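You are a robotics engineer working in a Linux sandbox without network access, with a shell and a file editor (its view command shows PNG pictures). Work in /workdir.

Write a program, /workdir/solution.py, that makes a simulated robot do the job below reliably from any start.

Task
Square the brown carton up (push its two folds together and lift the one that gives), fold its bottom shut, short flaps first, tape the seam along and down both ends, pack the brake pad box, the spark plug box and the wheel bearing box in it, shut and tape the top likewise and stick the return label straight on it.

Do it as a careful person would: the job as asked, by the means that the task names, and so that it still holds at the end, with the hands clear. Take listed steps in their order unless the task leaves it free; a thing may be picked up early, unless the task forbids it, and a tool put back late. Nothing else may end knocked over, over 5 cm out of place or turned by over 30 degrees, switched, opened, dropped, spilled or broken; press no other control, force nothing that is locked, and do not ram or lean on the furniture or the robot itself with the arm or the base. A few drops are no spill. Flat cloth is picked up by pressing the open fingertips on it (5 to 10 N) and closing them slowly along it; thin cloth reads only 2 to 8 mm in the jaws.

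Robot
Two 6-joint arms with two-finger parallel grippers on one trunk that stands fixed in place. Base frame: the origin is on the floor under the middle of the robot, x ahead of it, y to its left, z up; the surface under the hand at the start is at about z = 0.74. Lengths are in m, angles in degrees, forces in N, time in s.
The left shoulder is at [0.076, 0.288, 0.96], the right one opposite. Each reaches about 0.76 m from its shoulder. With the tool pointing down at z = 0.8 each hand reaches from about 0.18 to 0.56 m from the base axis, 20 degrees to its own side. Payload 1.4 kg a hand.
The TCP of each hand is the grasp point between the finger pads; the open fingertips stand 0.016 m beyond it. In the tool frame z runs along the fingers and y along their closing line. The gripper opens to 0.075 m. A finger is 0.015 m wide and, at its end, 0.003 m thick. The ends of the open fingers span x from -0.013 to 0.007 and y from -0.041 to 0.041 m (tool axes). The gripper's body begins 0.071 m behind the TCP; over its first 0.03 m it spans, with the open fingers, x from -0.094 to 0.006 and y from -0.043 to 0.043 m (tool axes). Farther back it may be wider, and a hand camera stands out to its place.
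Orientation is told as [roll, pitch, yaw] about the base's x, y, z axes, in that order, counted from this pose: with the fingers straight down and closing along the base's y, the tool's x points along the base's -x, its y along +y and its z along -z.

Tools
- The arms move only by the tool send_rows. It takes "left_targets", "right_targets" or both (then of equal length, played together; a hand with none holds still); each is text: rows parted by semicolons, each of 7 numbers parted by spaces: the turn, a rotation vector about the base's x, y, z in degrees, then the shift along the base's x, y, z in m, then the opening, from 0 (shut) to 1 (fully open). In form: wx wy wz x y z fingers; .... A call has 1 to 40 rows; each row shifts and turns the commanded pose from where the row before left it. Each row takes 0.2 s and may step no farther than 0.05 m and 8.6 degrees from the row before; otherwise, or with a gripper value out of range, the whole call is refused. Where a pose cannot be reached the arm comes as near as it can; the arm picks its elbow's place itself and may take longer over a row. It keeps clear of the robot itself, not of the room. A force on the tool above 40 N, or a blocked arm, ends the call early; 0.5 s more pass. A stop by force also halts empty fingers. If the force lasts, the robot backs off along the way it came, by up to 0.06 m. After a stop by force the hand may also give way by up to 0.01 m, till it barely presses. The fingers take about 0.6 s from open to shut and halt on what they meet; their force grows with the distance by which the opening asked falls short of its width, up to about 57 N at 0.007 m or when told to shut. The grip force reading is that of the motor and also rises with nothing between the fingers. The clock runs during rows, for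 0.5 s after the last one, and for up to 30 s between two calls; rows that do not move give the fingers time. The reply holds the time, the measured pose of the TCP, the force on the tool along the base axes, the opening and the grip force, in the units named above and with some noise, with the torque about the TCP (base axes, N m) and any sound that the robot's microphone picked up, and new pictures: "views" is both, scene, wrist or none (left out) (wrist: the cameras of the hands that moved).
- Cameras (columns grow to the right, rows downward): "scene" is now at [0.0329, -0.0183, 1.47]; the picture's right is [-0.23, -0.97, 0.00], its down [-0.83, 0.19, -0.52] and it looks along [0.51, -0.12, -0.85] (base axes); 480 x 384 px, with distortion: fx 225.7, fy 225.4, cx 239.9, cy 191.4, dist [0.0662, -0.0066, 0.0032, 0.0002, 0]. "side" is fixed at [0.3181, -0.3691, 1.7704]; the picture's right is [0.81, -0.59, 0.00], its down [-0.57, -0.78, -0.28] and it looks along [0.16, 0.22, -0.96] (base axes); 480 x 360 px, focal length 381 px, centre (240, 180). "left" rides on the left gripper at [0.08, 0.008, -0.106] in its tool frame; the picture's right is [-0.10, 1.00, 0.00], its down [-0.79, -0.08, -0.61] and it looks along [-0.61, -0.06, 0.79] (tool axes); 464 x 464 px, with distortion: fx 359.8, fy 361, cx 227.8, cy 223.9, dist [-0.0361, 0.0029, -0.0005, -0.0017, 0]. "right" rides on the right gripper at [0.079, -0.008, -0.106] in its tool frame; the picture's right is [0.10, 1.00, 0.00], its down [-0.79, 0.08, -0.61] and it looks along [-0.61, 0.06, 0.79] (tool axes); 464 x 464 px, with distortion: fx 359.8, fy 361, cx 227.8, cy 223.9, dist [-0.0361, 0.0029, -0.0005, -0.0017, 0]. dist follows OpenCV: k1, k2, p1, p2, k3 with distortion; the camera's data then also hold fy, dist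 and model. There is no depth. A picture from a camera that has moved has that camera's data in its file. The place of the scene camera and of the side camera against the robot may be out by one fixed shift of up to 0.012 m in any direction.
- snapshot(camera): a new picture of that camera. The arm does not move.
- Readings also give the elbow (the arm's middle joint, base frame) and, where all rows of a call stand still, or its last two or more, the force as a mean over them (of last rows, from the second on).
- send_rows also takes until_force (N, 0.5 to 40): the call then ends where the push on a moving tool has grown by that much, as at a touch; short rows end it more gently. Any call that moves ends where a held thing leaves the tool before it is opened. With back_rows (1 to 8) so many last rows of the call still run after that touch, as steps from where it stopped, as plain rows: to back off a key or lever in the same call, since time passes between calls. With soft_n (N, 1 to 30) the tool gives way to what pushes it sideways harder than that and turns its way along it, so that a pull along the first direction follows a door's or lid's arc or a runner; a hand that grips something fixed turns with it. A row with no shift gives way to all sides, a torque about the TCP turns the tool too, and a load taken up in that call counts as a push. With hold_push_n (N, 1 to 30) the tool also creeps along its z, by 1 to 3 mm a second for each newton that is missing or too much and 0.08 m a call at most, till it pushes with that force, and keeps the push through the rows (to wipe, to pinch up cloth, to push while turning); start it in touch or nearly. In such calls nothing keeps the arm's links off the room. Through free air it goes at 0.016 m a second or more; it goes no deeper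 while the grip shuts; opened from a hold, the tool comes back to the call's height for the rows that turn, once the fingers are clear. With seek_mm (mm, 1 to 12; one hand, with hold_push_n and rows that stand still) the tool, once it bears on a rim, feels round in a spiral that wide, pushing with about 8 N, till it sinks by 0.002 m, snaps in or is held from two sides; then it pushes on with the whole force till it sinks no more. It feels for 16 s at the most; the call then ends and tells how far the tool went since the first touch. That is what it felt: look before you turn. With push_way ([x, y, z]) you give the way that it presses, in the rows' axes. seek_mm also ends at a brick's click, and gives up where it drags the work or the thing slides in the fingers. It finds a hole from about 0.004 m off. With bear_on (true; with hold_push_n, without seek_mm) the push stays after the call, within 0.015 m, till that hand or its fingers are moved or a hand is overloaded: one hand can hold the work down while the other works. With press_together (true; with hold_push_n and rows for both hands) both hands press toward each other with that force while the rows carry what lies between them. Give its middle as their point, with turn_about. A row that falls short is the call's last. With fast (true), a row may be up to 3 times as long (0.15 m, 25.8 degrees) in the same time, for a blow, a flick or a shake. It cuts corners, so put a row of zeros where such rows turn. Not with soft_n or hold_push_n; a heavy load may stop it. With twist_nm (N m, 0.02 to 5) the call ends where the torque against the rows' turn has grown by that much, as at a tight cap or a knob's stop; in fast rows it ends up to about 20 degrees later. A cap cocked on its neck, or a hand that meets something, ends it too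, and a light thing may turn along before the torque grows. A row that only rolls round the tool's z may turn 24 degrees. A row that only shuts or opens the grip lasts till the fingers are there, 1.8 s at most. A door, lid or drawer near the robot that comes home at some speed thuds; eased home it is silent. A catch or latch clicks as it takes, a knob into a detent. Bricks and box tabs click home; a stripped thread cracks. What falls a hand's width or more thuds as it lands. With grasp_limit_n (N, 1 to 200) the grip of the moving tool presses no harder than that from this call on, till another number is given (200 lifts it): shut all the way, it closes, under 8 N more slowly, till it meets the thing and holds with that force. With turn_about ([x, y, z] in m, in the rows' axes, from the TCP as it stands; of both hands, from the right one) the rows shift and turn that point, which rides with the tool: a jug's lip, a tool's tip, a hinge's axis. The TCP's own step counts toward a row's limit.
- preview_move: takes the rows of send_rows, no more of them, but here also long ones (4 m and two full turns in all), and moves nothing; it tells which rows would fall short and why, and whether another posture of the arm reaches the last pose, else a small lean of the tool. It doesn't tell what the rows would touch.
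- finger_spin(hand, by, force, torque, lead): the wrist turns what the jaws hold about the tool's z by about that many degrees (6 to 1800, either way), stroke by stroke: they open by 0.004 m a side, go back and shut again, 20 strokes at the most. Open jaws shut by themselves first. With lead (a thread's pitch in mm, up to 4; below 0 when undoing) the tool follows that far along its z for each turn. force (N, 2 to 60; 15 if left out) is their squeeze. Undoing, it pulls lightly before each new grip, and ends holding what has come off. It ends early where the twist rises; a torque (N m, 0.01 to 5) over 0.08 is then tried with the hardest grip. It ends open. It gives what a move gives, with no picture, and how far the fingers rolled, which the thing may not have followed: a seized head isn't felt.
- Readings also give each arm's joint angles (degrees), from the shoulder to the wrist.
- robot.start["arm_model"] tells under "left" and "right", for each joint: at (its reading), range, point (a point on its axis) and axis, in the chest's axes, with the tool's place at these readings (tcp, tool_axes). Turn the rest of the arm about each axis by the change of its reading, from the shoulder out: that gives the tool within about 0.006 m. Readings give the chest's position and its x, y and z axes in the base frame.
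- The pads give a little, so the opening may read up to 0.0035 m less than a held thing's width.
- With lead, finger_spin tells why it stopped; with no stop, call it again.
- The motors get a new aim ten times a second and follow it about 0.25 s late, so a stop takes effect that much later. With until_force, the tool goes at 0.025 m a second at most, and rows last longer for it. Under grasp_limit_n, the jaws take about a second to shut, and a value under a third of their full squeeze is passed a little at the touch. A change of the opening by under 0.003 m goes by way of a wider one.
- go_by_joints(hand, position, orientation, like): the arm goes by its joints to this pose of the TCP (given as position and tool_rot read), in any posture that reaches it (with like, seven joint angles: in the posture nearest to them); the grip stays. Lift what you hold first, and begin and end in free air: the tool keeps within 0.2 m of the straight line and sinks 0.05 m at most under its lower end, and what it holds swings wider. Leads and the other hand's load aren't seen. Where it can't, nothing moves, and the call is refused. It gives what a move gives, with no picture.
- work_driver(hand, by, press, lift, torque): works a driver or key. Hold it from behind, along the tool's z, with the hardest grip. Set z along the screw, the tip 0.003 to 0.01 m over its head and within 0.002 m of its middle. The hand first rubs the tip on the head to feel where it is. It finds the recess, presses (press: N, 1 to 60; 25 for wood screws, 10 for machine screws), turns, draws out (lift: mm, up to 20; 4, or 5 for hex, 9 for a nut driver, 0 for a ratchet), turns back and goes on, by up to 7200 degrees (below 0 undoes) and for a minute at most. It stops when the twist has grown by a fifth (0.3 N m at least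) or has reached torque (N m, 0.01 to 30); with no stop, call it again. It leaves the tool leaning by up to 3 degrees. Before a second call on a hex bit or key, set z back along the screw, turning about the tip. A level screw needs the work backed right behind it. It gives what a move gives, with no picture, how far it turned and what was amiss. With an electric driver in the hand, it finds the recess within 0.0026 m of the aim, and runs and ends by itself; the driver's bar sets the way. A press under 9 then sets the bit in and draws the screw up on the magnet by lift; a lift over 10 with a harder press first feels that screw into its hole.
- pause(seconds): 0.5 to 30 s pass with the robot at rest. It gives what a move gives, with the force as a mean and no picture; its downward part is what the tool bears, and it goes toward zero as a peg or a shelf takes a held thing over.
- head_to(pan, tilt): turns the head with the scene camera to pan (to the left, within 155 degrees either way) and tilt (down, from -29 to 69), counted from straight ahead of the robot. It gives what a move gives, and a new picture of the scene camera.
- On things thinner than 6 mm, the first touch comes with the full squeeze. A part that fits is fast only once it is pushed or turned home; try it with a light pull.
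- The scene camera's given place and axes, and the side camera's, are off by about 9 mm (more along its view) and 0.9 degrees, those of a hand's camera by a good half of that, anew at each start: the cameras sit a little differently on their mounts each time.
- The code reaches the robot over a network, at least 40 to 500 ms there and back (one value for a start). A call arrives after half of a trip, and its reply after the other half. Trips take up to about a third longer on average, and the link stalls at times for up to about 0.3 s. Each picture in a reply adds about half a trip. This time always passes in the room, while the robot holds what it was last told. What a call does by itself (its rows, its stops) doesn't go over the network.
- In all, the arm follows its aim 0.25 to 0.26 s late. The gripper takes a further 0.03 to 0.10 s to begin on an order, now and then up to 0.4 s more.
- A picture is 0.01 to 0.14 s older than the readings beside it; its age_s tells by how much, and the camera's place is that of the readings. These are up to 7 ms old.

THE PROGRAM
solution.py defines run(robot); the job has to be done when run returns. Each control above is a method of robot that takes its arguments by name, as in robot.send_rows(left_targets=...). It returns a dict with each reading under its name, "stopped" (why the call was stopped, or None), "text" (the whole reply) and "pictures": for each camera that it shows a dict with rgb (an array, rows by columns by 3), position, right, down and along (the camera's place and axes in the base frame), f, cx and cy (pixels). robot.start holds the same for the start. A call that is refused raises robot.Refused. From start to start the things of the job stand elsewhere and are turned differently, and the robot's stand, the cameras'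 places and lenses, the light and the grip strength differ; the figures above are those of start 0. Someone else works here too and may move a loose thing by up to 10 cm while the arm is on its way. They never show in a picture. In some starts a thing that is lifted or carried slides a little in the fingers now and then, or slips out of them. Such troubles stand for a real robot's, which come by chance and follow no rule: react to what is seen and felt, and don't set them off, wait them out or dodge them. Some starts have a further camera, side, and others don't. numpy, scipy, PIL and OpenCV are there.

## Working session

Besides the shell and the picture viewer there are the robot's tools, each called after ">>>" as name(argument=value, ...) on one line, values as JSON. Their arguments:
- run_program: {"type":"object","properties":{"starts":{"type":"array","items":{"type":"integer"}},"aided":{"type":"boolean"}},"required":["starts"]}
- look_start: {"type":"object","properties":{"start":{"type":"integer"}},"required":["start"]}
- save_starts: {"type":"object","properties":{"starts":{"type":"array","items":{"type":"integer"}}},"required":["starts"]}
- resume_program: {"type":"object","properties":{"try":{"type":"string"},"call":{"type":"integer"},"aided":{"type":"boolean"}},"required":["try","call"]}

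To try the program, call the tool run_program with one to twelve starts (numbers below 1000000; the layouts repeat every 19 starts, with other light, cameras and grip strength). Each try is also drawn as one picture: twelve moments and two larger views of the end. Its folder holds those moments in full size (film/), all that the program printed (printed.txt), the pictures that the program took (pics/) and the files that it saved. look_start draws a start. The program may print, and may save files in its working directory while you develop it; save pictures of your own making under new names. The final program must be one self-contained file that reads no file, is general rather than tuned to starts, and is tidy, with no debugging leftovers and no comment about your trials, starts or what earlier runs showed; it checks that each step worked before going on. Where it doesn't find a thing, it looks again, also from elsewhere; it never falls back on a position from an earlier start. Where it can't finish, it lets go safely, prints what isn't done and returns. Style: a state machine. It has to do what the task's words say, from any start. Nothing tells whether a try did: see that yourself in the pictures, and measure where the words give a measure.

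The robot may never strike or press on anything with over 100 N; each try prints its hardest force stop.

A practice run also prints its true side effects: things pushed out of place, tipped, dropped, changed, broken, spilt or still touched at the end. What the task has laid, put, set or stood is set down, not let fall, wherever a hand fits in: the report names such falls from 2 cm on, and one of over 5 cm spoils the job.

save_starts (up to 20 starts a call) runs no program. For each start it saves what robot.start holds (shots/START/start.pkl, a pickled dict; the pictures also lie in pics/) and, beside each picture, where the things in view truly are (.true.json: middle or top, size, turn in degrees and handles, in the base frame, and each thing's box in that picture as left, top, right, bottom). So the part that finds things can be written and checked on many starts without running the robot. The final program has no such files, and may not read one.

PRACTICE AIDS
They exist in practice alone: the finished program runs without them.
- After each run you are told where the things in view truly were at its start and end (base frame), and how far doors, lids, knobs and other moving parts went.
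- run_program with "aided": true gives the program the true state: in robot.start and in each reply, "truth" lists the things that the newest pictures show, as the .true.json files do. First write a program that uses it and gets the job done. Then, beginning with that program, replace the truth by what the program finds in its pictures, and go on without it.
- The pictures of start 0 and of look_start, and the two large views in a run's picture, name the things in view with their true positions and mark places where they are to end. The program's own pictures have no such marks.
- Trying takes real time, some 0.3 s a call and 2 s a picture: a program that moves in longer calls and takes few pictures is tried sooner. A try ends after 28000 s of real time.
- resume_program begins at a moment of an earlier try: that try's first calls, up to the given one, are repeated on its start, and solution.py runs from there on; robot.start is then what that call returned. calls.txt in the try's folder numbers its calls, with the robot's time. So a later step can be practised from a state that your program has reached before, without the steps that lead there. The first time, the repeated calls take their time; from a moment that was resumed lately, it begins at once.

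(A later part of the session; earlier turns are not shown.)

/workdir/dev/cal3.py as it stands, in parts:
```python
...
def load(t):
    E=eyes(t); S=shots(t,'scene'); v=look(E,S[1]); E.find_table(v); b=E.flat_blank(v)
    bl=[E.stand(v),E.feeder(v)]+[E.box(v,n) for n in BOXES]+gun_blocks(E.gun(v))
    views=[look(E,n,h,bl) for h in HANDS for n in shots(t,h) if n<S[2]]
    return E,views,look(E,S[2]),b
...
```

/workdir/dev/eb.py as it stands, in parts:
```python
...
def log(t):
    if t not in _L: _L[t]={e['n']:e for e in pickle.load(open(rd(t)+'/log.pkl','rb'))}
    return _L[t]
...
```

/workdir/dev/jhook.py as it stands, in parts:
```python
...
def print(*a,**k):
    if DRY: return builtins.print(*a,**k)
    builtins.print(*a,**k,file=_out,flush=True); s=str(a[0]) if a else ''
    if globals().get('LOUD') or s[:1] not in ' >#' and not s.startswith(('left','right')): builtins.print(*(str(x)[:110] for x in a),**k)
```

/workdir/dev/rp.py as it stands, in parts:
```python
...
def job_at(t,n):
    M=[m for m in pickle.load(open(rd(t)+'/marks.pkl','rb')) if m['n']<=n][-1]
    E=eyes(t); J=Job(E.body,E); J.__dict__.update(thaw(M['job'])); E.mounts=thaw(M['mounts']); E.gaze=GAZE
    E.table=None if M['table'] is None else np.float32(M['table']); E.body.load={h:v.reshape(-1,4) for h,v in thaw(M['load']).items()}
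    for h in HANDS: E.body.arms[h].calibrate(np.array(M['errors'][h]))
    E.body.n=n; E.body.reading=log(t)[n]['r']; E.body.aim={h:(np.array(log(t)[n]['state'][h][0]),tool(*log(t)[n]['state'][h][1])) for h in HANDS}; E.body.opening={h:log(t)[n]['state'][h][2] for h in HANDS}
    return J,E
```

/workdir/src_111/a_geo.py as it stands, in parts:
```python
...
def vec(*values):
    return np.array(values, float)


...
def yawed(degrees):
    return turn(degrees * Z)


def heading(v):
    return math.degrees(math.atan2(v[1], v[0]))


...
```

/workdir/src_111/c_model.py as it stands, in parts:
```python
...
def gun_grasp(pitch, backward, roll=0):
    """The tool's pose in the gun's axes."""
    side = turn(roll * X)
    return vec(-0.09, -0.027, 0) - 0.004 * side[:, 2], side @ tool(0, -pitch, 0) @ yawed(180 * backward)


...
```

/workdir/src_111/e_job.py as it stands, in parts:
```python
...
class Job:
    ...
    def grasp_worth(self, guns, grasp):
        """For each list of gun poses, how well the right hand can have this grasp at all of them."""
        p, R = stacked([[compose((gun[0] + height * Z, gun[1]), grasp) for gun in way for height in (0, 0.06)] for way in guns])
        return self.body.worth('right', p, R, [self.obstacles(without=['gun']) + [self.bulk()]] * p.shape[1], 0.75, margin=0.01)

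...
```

```bash
cd /workdir; for s in 1011 1012 1016; do echo "== $s"; tail -22 runs/111_start$s/dev.txt | cut -c1-190; done; echo == 1008; tail -32 runs/111_start1008/dev.txt | head -14 | cut -c1-200; python3 - <<'EOF'
import pickle
L=pickle.load(open('runs/111_start1008/log.pkl','rb'))
L=L if isinstance(L,dict) else {e['n']:e for e in L}
for n,e in L.items():
    t=e['r'].get('text','') if isinstance(e.get('r'),dict) else ''
    if 'reach' in t: print(n,e.get('state'),t[:900]); break
EOF
sed -n 60,200p src/b_body.py
```

```text
== 1011
## 351 check_tape
   clasp [np.float64(0.8)] [(array([-0.91, -0.14, -0.4 ]), 0.65), (array([ 0.47, -0.57, -0.68]), 0)]
   tape [1. 1. 1.]
## 371 turn_over
   clasp [np.float64(0.49), np.float64(0.65)] [(array([-0.81,  0.55,  0.2 ]), 0), (array([0.57, 0.77, 0.28]), 0)]
   pinch ('left', 3, 30, 0.02, 28) 0.72
## 397 pack
   clasp [np.float64(0.36), np.float64(0.45)] [(array([-0.57, -0.14, -0.81]), 0), (array([ 0.84, -0.  , -0.54]), 0.65)]
   pack spark [-2.52 -1.27 -0.02  0.63]
   close spark box [np.float64(1.0)] -0.004
>420 thud Trouble in pack: a move was cut short: stopped in row 12 (left hand): the held thing left the tool; the commanded pose is now the measured one ['travel:429', 'follow:2561', 'follow
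## 420 recover
   holds spark 0.0
   holds brake 0.0
   holds bearing 0.0
## 428 pack
   loosen [0.586 0.136 0.766] [-0.022  0.012  0.   ] 0.7250000000000001
   loosen [0.586 0.137 0.766] [-0.022  0.012  0.   ] 0.7250000000000001
   loosen [0.586 0.137 0.766] [-0.022  0.012  0.   ] 0.7250000000000001
   loosen [0.581 0.139 0.766] [-0.013 -0.022  0.   ] 0.7250000000000002
   close spark box [np.float64(1.0)] -0.002
   aside spark [0.54  0.26  0.752] 0.9
== 1012
## 316 check_tape
   clasp [np.float64(0.8)] [(array([-0.91, -0.14, -0.4 ]), 0.65), (array([ 0.47, -0.57, -0.68]), 0)]
   tape [1. 1. 1.]
## 336 turn_over
   clasp [np.float64(0.59), np.float64(0.65)] [(array([-0.81,  0.55,  0.2 ]), 0), (array([0.57, 0.77, 0.28]), 0)]
   pinch ('left', 3, 30, 0.02, 28) 0.72
## 361 pack
   clasp [np.float64(1.08)] [(array([-0.84, -0.  , -0.54]), 0.65), (array([ 0.75, -0.  , -0.66]), 0.65)]
   pack spark [-2.52 -1.27 -0.02  0.63]
   close spark box [np.float64(1.0)] -0.004
   pack brake [-2.52 -1.27 -0.02  0.65]
   close brake box [np.float64(0.73), np.float64(0.73)] -0.006
Trouble in pack: the hand missed the brake box ['step:2382', 'pack:2262', 'pick_box:2204'].
## 406 recover
## 411 pack
   loosen [0.637 0.226 0.774] [-0.035  0.02   0.   ] 0.6800000000000002
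   close brake box [np.float64(0.98)] -0.006
   aside brake [0.54  0.28  0.754] 0.9
   pack brake [-2.52 -1.27 -0.02  0.65]
   close brake box [np.float64(1.0)] -0.007
   pack bearing [-2.6  -1.35 -0.1   1.  ]
   close bearing box [np.float64(1.0)] -0.003
== 1016
## 446 take_gun
   clasp [np.float64(0.23), np.float64(1.05)] [(array([-0.84, -0.  , -0.54]), 0.65), (array([ 0.75, -0.  , -0.66]), 0.65)]
   clasp [np.float64(0.87)] [(array([-0.84, -0.  , -0.54]), 0.65), (array([ 0.64, -0.59, -0.49]), 0.65)]
   close tape gun [np.float64(0.93)] -0.006
## 480 tape
Trouble in tape: a move was cut short: stopped in row 22 (right hand): the held thing left the tool; the commanded pose is now the measured one ['travel:429', 'follow:2561', 'follow:314'].
## 481 recover
## 486 take_gun
   rest [ 0.39 -0.62  0.77] 34.99999999999999 0.64
   loosen [ 0.595 -0.404  0.795] [-0.13   0.075  0.   ] -7.754707746505
   rest [ 0.39 -0.62  0.77] 34.99999999999999 0.64
   loosen [ 0.592 -0.402  0.795] [-0.13   0.075  0.   ] -7.547964943770165
   rest [ 0.39 -0.62  0.77] 34.99999999999999 0.64
   loosen [ 0.592 -0.401  0.795] [-0.13   0.075  0.   ] -5.870670166054195
   rest [ 0.39 -0.62  0.77] 34.99999999999999 0.64
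   loosen [ 0.589 -0.4    0.795] [-0.13   0.075  0.   ] -5.857190330642976
   rest [ 0.39 -0.62  0.77] 34.99999999999999 0.64
   loosen [ 0.588 -0.399  0.795] [-0.13   0.075  0.   ] -5.842967093552684
   rest [ 0.39 -0.62  0.77] 34.99999999999999 0.64
   loosen [ 0.587 -0.398  0.795] [-0.13   0.075  0.   ] -5.8667342214941725
   rest [ 0.39 -0.62  0.77] 34.99999999999999 0.64
   loosen [ 0.586 -0.397  0.795] [-0.13   0.075  0.   ] -5.90333737692675
== 1008
Trouble in stand_up: a move was cut short: out of reach ['travel:429', 'follow:2561', 'follow:314'].
## 128 recover
## 132 check_standing
## 133 check_square
## 134 stand_up
   pinch ('right', 3, 0, 0.02, 28) 0.72
Trouble in stand_up: a move was cut short: out of reach ['travel:429', 'follow:2561', 'follow:314'].
## 136 recover
## 140 check_standing
## 141 check_square
## 142 stand_up
   pinch ('right', 3, 0, 0.02, 28) 0.72
Trouble in stand_up: a move was cut short: out of reach ['travel:429', 'follow:2561', 'follow:314'].
## 143 recover
98 {'left': ([0.17, 0.55, 1.02], [-0.0, -15.0, 60.0], 0.0), 'right': ([0.20767, -0.27746, 0.95804], [-52.455, 5.242, 66.274], 0.9), 'n': 98} t: 197.6
left_position: [0.1673, 0.5553, 1.0185]
left_tool_rot: [0.2, -16.1, 60.5]
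left_ft_force: [-1.0, -0.7, -1.1]
left_ft_torque: [0.0, 0.0, -0.02]
left_opening: 0.0
left_gripper_force: 37.7
left_joint angles: [-67.2, -3.6, 0.0, 98.7, 68.9, 88.3, -6.5]
left_elbow: [0.0617, 0.3031, 1.224]
right_position: [0.2114, -0.2709, 0.9601]
right_tool_rot: [-49.7, 6.3, 67.7]
right_ft_force: [0.8, 1.3, 0.7]
right_ft_torque: [-0.03, 0.08, 0.0]
right_opening: 0.0676
right_gripper_force: 0.1
right_joint angles: [66.8, -26.7, 0.0, 144.2, 67.6, 139.8, -1.5]
right_elbow: [0.0208, -0.388, 1.1984]
right hand out of reach, approached as far as the arm can: row 21 (row 21: the arm would meet the robot's body; short by 0.004 m and 2.0 degrees)
right joints allow a turn about the tool's z of: [0.0, -60.0]
chest position: [-0.0001, -0.0, 0.96]
chest axes: [[1.0, 0.0, 0.0], [0.0, 1.0, 0.0], [0.0, 0.0, 1.0]]
hea
        rows, aims = {h: [] for h in paths}, {h: [] for h in paths}
        now, opening = {h: self.arms[h].told(self.aim[h]) for h in paths}, dict(self.opening)
        for i in range(max(map(len, paths.values()))):
            goals = {h: path[min(i, len(path) - 1)] for h, path in paths.items()}
            goals = {h: self.arms[h].told(self.arms[h].eased(*goal[:2])) + goal[2:] for h, goal in goals.items()}
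            moves = {h: (turn_of(goals[h][1] @ now[h][1].T), goals[h][0] - now[h][0]) for h in paths}
            count = max(1, *(math.ceil(max(np.linalg.norm(w) / swing, np.linalg.norm(d) / step)) for w, d in moves.values()))
            for h, (w, d) in moves.items():
                opening[h] = goals[h][2] if len(goals[h]) > 2 else opening[h]
                rows[h] += [np.r_[w / count, d / count, opening[h]]] * count
                aims[h] += [(now[h][0] + d * k / count, turn(w * k / count) @ now[h][1]) for k in range(1, count + 1)]
                now[h] = goals[h][:2]
        for h in paths:
            rows[h] += [np.r_[np.zeros(6), opening[h]]] * rest
            aims[h] += aims[h][-1:] * rest
        first, total, lost = 0, len(rows[min(rows)]), 0.0
        while first < total:
            last = min(first + 40, total)
            text = {h + '_targets': ';'.join(' '.join('%.6f' % v for v in row) for row in rows[h][first:last]) for h in paths}
            reply = self.call('send_rows', views='none', **text, **options)
            for h, row, far, angle in re.findall(r'(left|right) hand out of reach.*?row (\d+):.*?short by ([\d.]+) m and ([\d.]+)', reply['text']):
                last, lost = min(last, first + int(row)), lost + float(far) / 0.012 + float(angle) / 10
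                self.adrift.add(h)
            cut_short, first = reply['stopped'] or lost > 1, last
            for h in paths:
                self.aim[h] = self.pose(h) if cut_short else self.arms[h].true(aims[h][last - 1])
                self.opening[h] = rows[h][last - 1][6]
            if cut_short:
                self.adrift.update(paths)
                raise Trouble('a move was cut short: %s' % (reply['stopped'] or 'out of reach'))

    def track(self, ways, limit=15.0, gain=0.8, loads=None, **options):
        """Follow poses one by one, adding to each command what the soft arms lagged behind the one before."""
        lag = {h: np.zeros(6) for h in ways[0]} if loads is None else loads
        for way in ways:
            goal = {h: self.arms[h].angles(*way[h][:2])[0] for h in way}
            self.follow({h: (*self.arms[h].chain(goal[h] + lag[h])[:2], *way[h][2:]) for h in way}, **options)
            for h in way:
                lag[h] = lag[h] + gain * (goal[h] - self.arms[h].angles(*self.pose(h))[0])
                lag[h] *= min(1.0, limit / max(np.linalg.norm(self.force(h)), 1.0))
        return lag

    def descend(self, h, pose):
        """Lower a hand round a thing on the table, the last of the way slowly."""
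        lag = self.track([{h: (pose[0] + height * Z, pose[1])} for height in (0.055, 0.04, 0.02)], step=0.02)
        self.track([{h: (pose[0] + height * Z, pose[1])} for height in (0.008, 0.002)], loads=lag, step=0.005)

    def lags(self, poses, distance):
        return any(np.linalg.norm(self.pose(h)[0] - pose[0]) > distance for h, pose in poses.items())

    def grip(self, h, opening, **options):
        self.follow({h: (*self.aim[h], opening)}, **options)

    def shift(self, moves, **options):
        self.follow({h: (self.aim[h][0] + d, self.aim[h][1]) for h, d in moves.items()}, **options)

    def hold(self, h, grasp, spheres, weight):
        """Note that a hand holds a thing: the tool's pose and covering spheres, both in the thing's axes."""
        origin, axes = invert(grasp)
        self.load[h], self.weight[h] = np.c_[origin + spheres[:, :3] @ axes.T, spheres[:, 3]], weight

    def forget_load(self, h):
        self.load[h], self.weight[h] = np.zeros((0, 4)), 0.0

    def upheld(self, h, pose, loads=()):
        """The command under which a hand rests at a pose while it bears what it holds and exerts these loads."""
        if not self.weight[h]:
            return pose
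        p, R = pose[:2]
        return self.arms[h].pushing(p, R, [(p + R @ self.load[h][:, :3].mean(0), self.weight[h] * Z), *loads]) + tuple(pose[2:])

    def cover(self, h, opening=None):
        return np.vstack([hand_spheres(self.opening[h] if opening is None else opening), self.load[h]])

    def gaps(self, h, q, blocks, opening=None, other=None):
        """For joint angles q, each sphere's gap to the blocks and to the other arm, and the spheres' centres."""
        centres, radii = self.arms[h].spheres(q, self.cover(h, opening))
        gap = np.min([distance_to(centres, block) for block in blocks + FIXTURES], axis=0)
        gap[..., -2:] = 1.0
        if other is not False:
            arm = self.arms[OTHER[h]]
            spots, sizes = arm.spheres(arm.angles(*(other or self.pose(OTHER[h])))[0], self.cover(OTHER[h]))
            large = sizes > 0.0135
            large[:2] = True
            square = (centres ** 2).sum(-1)[..., None] + (spots[large] ** 2).sum(-1) - 2 * centres @ spots[large].T
            gap = np.minimum(gap, (np.sqrt(np.maximum(square, 0)) - sizes[large]).min(-1) - 0.01)
        return gap - radii, centres

    def route(self, h, start, goal, blocks, margin=0.025):
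        """Joint angles along a way from start to goal that keeps off the blocks."""
        arm = self.arms[h]
        ends = np.array([arm.angles(*start)[0], arm.angles(*goal)[0]])
        end_gaps, end_centres = self.gaps(h, ends, blocks)
        low, high = np.minimum(arm.limits[:, 0] + 0.1, ends.min(0)), np.maximum(arm.limits[:, 1] - 0.1, ends.max(0))
        low[2], low[4], high[4] = min(0.4, ends[:, 2].min()), min(-1.3, ends[:, 4].min()), max(1.3, ends[:, 4].max())

        def ways(vias, count):
            knots = np.concatenate([np.tile(ends[0], (len(vias), 1, 1)), vias, np.tile(ends[1], (len(vias), 1, 1))], 1)
            k = np.arange(1, count + 1)[:, None] / count
            return np.concatenate([knots[:, i, None] * (1 - k) + knots[:, i + 1, None] * k for i in range(3)], 1)

        def rate(vias, count=9):
            q = ways(vias, count)
            gap, centres = self.gaps(h, q, blocks)
            near = [end_gaps[i] + 0.25 * np.linalg.norm(centres - end_centres[i], axis=-1) for i in (0, 1)]
            lack = np.maximum(np.minimum(margin, np.minimum(*near)) - gap, 0).max(-1)
            length = np.linalg.norm(np.diff(q, axis=1, prepend=np.tile(ends[0], (len(q), 1, 1))) * [1, 1, 1, .5, .5, .3], axis=-1)
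            return length.sum(1) + 150 * lack.max(1) + 300 * lack.mean(1), lack.max(1)

        straight = ends[0] + vec(1 / 3, 2 / 3)[:, None] * (ends[1] - ends[0])
        best = straight
        if rate(best[None], 16)[1][0] > 0.003:
            lifts = [vec(0, -a, -b, 0, 0, 0) for a in (0.1, 0.3, 0.6) for b in (-0.3, 0, 0.25, 0.5)]
            pool = np.array([base + lift for base in (straight, ends) for lift in lifts] + [straight])
            for spread in (0.4, 0.3, 0.2, 0.15, 0.1, 0.07, 0.05, 0.03):
                pool = np.clip(pool, low, high)
                elite = pool[np.argsort(rate(pool)[0])[:4]]
                best = elite[0]
                if spread < 0.15 and rate(best[None], 16)[1][0] < 0.003:
                    break
                noise = self.random.normal(0, spread, (36, 2, 6)) * (self.random.random((36, 2, 6)) < 0.5)
                pool = np.concatenate([elite, np.repeat(elite, 9, 0) + noise])
            if rate(best[None], 16)[1][0] > 0.7 * margin:
                raise NoWay('no free way for the %s hand' % h)
        return np.vstack([ends[0], ways(best[None], 30)[0]])

    def travel(self, h, goal, blocks, step=0.045, swing=8.0):
        """Take one hand to a pose through free air; out of a narrow place and into one, by way of the air above it."""
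        ascent, descent = [self.pose(h) if self.weight[h] else self.aim[h]], [goal[:2]]
        try:
            q = self.route(h, ascent[0], descent[0], blocks)
        except NoWay:
            ascent, descent = (self.climb(h, end, blocks, min(end[0][2] + 0.07, TABLE + 0.24), None) for end in ascent + descent)
            q = self.route(h, ascent[-1], descent[-1], blocks)
        p, R = self.arms[h].chain(q)[:2]
        cost = np.maximum(np.linalg.norm(np.diff(p, axis=0), axis=1) / step,
                          np.linalg.norm(turn_of(R[1:] @ R[:-1].transpose(0, 2, 1)), axis=1) / swing)
        marks, spent = [], 0
        for i, c in enumerate(cost):
            if spent + c > 1:
                marks.append(i)
```

```bash
cd /workdir; grep -n "def worth" -A22 src/b_body.py; grep -n "def distance_to" -A6 src/*.py; grep -n "FIXTURES =\|^DECK" -A1 src/*.py; grep -n "def has_left" -A10 src/d_eyes.py; sed -n '/def stand_up/,/def check_standing/p' src/e_job.py; tail -22 runs/111_start1014/dev.txt | head -12 | cut -c1-260; tail -45 runs/111_start1023/dev.txt | head -10 | cut -c1-150; cat > /tmp/t2.py <<'EOF'
exec(open('/workdir/dev/rp.py').read())
L=log('111_start1008')
for n in (98,): 
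    print([l for l in L[n]['r']['text'].split('\n') if 'reach' in l])
for n in range(98,112):
    e=L.get(n)
    if e and 'reach' in e['r'].get('text',''): print(n,e['r']['right_position'],e['r']['right_joint angles'],[l[60:] for l in e['r']['text'].split('\n') if 'reach' in l])
J,E=job_at('111_start1016',486)
gun=J.gun; print(gun[0],heading(gun[1][:,0]))
grasps=[gun_grasp(pitch, backward) for backward in (False, True) for pitch in (20, 30, 10, 40)]
for sh in ((0,0),(0,-0.06),(-0.06,-0.06),(-0.1,-0.1),(-0.15,-0.05),(-0.06,0)):
    print(sh,np.round([J.grasp_worth([[(gun[0]+vec(*sh,0),gun[1])]],g)[0] for g in grasps],1))
for a in (-60,-30,30): print(a,np.round([J.grasp_worth([[(gun[0],yawed(a)@gun[1])]],g)[0] for g in grasps],1))
L=log('111_start1014')
for n in sorted(L):
    if L[n]['r'].get('stopped'):
        for k in range(n-6,n+2): r=L[k]['r']; print(k,L[k]['name'],r.get('left_position'),r.get('left_tool_rot'),r.get('left_ft_force'),r.get('left_opening'),r.get('left_joint angles'),(r.get('stopped') or '')[:90])
EOF
python3 /tmp/t2.py; python3 dev/mont.py 3 1 $(ls runs/111_start1023/c*_scene.png | tail -4 | head -2) $(ls runs/111_start1016/c*_scene.png | tail -1) $(ls runs/111_start1014/c*_left.png | awk -F'/c' '$2+0>640' | head -3)
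```

```text
236:    def worth(self, h, p, R, scenes, opening=None, others=None, margin=0.015, touching=True):
237-        """How good each way (first axis) through poses (second axis) is: 1 for ample room, below 0 for none.
238-
239-        scenes holds the blocks at each pose. Fingers that are touching need less room toward their tips.
240-        """
241-        room = self.arms[h].room(p, R).min(-1)
242-        worth = np.minimum(room / 10, 1.0) - 5 * (room < 2)
243-        able = np.nonzero(room >= 2)[0]
244-        for k, blocks in enumerate(scenes if len(able) else []):
245-            q = self.arms[h].angles(p[able, k], R[able, k])[0]
246-            gap = self.gaps(h, q, blocks, opening, others[k] if others else False)[0]
247-            need = np.full(gap.shape[-1], margin)
248-            if touching:
249-                gap[:, :4] = 1.0
250-                need[4:26] = np.minimum(margin, 0.15 * (TIP - hand_spheres(0)[4:26, 2]))
251-            worth[able] = np.minimum(worth[able], (gap / need).min(-1))
252-        return worth
253-
254-    def bearing(self, h, tip, R, force):
255-        """The command under which the fingertips rest at tip and exert that force."""
256-        return self.arms[h].pushing(behind(tip, R), R, [(tip, force)])
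257-
258-    def tip(self, h):
src/a_geo.py:77:def distance_to(points, block):
src/a_geo.py-78-    """Signed distance of points from a block."""
src/a_geo.py-79-    d = np.abs((points - block.centre) @ block.axes) - block.half
src/a_geo.py-80-    return np.linalg.norm(np.maximum(d, 0), axis=-1) + np.minimum(d.max(-1), 0)
src/a_geo.py-81-
src/a_geo.py-82-
src/a_geo.py-83-def outline(block):
src/b_body.py:12:DECK, MAST, HEAD = (Block(vec(*centre), np.eye(3), vec(*half)) for centre, half in (
src/b_body.py-13-    ((-0.04, 0, 0.7), (0.209, 0.42, 0.168)), ((-0.06, 0, 1.2), (0.045, 0.04, 0.35)), ((-0.01, 0, 1.43), (0.09, 0.09, 0.12))))
src/b_body.py:14:FIXTURES = [Block(vec(0.5, 0, TABLE - 0.2), np.eye(3), vec(1, 2, 0.2)), DECK, MAST, HEAD]
src/b_body.py-15-
228:    def has_left(self, view, blocks):
229-        """Whether the table shows where these blocks should be."""
230-        inside = cv2.erode(view.silhouette(blocks), np.ones((5, 5))) > 0
231-        return inside.any() and (view.colour('table')[inside] > 0.7).mean() > 0.04
232-
233-    # ------------------------------------------------------------ close looks
234-
235-    def close_by(self, view, image, blocks_at, pose, name):
236-        """A thing's pose as a hand's camera sees it. Its size in the picture counts half toward its height."""
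237-        found = []
238-        for reach in (0.035, 0.012):
    def stand_up(self):
        blank = self.blank
        middle = blank_block(blank).centre
        self.carton = Carton(middle, blank.axes @ turn(-90 * X)).settled(*middle[:2], blank.axes @ turn(-90 * X))
        self.carry_by_flap(self.place('short flaps'))
        return 'check_standing'

    def check_standing(self):
   pin 0.79 0.8 [ 0.08 -0.06  0.05] [  90.   60. -135.]
   in hand [ 0.0004 -0.0003  0.0008  0.2367  1.1263] 0.83
>617 rip >618 rip >619 rip >620 rip >621 rip >623 rip    in hand [ 0.0002  0.0009  0.0006  0.205  -0.7444] 0.8
>632 rip >637 rip >638 snap, rip    wall 0 0.0
>641 snap    in hand [-0.0241 -0.002  -0.0023  0.4751 -2.3025] 0.81
## 651 check_tape
   tape [1. 1. 1.]
## 658 take_label
   close label [np.float64(0.98)] -0.004
   label (30, 0, -1) 0.7 False [ 0.0018 -0.0023 -0.0022]
Trouble in take_label: a move was cut short: stopped in row 1 (left hand): the force on the tool passed its limit at 42 N (the readings are from after the stop); the command ['grip:336', 'follow:2561', 'follow:314'].
## 669 recover
   clasp [np.float64(0.8)] [(array([-0.84, -0.19, -0.51]), 0.65), (array([ 0.47, -0.44, -0.76]), 0)]
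   close tape gun [np.float64(0.92)] 0.001
## 261 tape
Trouble in tape: a move was cut short: stopped in row 15 (right hand): the held thing left the tool; the commanded pose is now the measured one ['trav
## 262 recover
## 267 take_gun
   rest [ 0.39 -0.62  0.77] 34.99999999999999 0.73
Trouble in take_gun: the thing that the hands came for has been moved ['tip_gun:1978', 'drag:1479', 'approach:1470'].
## 270 recover
## 274 take_gun
["right hand out of reach, approached as far as the arm can: row 21 (row 21: the arm would meet the robot's body; short by 0.004 m and 2.0 degrees)"]
98 [0.2114, -0.2709, 0.9601] [66.8, -26.7, 0.0, 144.2, 67.6, 139.8, -1.5] ["ow 21 (row 21: the arm would meet the robot's body; short by 0.004 m and 2.0 degrees)"]
99 [0.2121, -0.2698, 0.9602] [67.1, -26.7, 0.0, 144.3, 67.3, 140.3, -1.1] ["ow 1 (row 1: the arm would meet the robot's body; short by 0.014 m and 6.0 degrees)"]
106 [0.2147, -0.2726, 0.989] [66.5, -25.1, 0.0, 138.5, 75.3, 143.6, 6.2] ["ow 20 (row 20: the arm would meet the robot's body; short by 0.012 m and 4.0 degrees)"]
[ 0.5949 -0.4035  0.769 ] 122.72418068856656
(0, 0) [-21.4 -25.2 -17.7 -28.8 -28.7 -32.  -25.3 -35. ]
(0, -0.06) [-23.9 -27.8 -19.8 -31.6 -31.6 -35.  -28.  -38.2]
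(-0.06, -0.06) [-17.3 -21.4 -13.2 -25.2 -25.3 -28.7 -21.5 -31.9]
(-0.1, -0.1) [-15.3 -19.5 -10.9 -23.5 -23.5 -27.1 -19.7 -30.4]
(-0.15, -0.05) [ -8.3 -11.4  -8.  -15.3 -15.3 -18.8 -11.6 -22.1]
(-0.06, 0) [-14.7 -18.5 -10.9 -22.2 -22.1 -25.4 -18.6 -28.5]
-60 [-8.6 -8.3 -9.  -8.4 -8.3 -8.5 -8.3 -9.1]
-30 [-16.1 -18.3 -14.2 -20.6 -20.2 -22.4 -18.2 -24.5]
30 [-23.6 -28.2 -18.9 -32.5 -32.7 -36.5 -28.5 -39.9]
663 send_rows [0.4767, 0.0109, 0.8394] [-62.7, 3.8, 76.0] [-1.8, -0.1, 0.4] 0.027 [35.8, 35.8, 0.0, 131.5, -48.6, 107.6, 103.6] 
664 send_rows [0.4847, 0.0062, 0.8395] [-62.8, 3.8, 76.1] [-1.3, 1.3, 0.3] 0.027 [35.7, 36.9, 0.0, 129.1, -47.4, 107.6, 103.6] 
665 send_rows [0.4949, 0.0082, 0.8336] [-62.1, 3.5, 76.8] [-2.3, 1.3, 2.4] 0.027 [34.8, 38.5, 0.0, 126.8, -46.1, 107.4, 103.5] 
666 send_rows [0.5101, 0.0037, 0.8385] [-62.5, 3.9, 76.4] [-2.0, 0.5, 1.6] 0.027 [34.0, 39.5, 0.0, 123.1, -44.0, 106.3, 103.1] 
667 send_rows [0.5215, -0.0008, 0.8334] [-61.9, 3.4, 76.2] [-1.6, 1.0, 1.4] 0.027 [33.5, 41.6, 0.0, 119.4, -41.9, 105.8, 102.5] 
668 send_rows [0.5219, -0.001, 0.8313] [-61.5, 3.1, 76.2] [-2.4, 0.4, 1.7] 0.027 [33.5, 41.9, 0.0, 119.0, -41.3, 105.8, 102.3] 
669 send_rows [0.526, -0.0033, 0.8457] [-63.5, 3.5, 76.2] [2.2, -1.1, 0.0] 0.0001 [33.6, 40.7, 0.0, 118.9, -41.9, 106.1, 102.1] stopped in row 1 (left hand): the force on the tool passed its limit at 42 N (the readings
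670 send_rows [0.526, -0.0033, 0.8458] [-63.5, 3.5, 76.2] [2.2, -1.0, -1.0] 0.0001 [33.5, 40.7, 0.0, 118.9, -41.9, 106.1, 102.1] 
(1440, 928)
```

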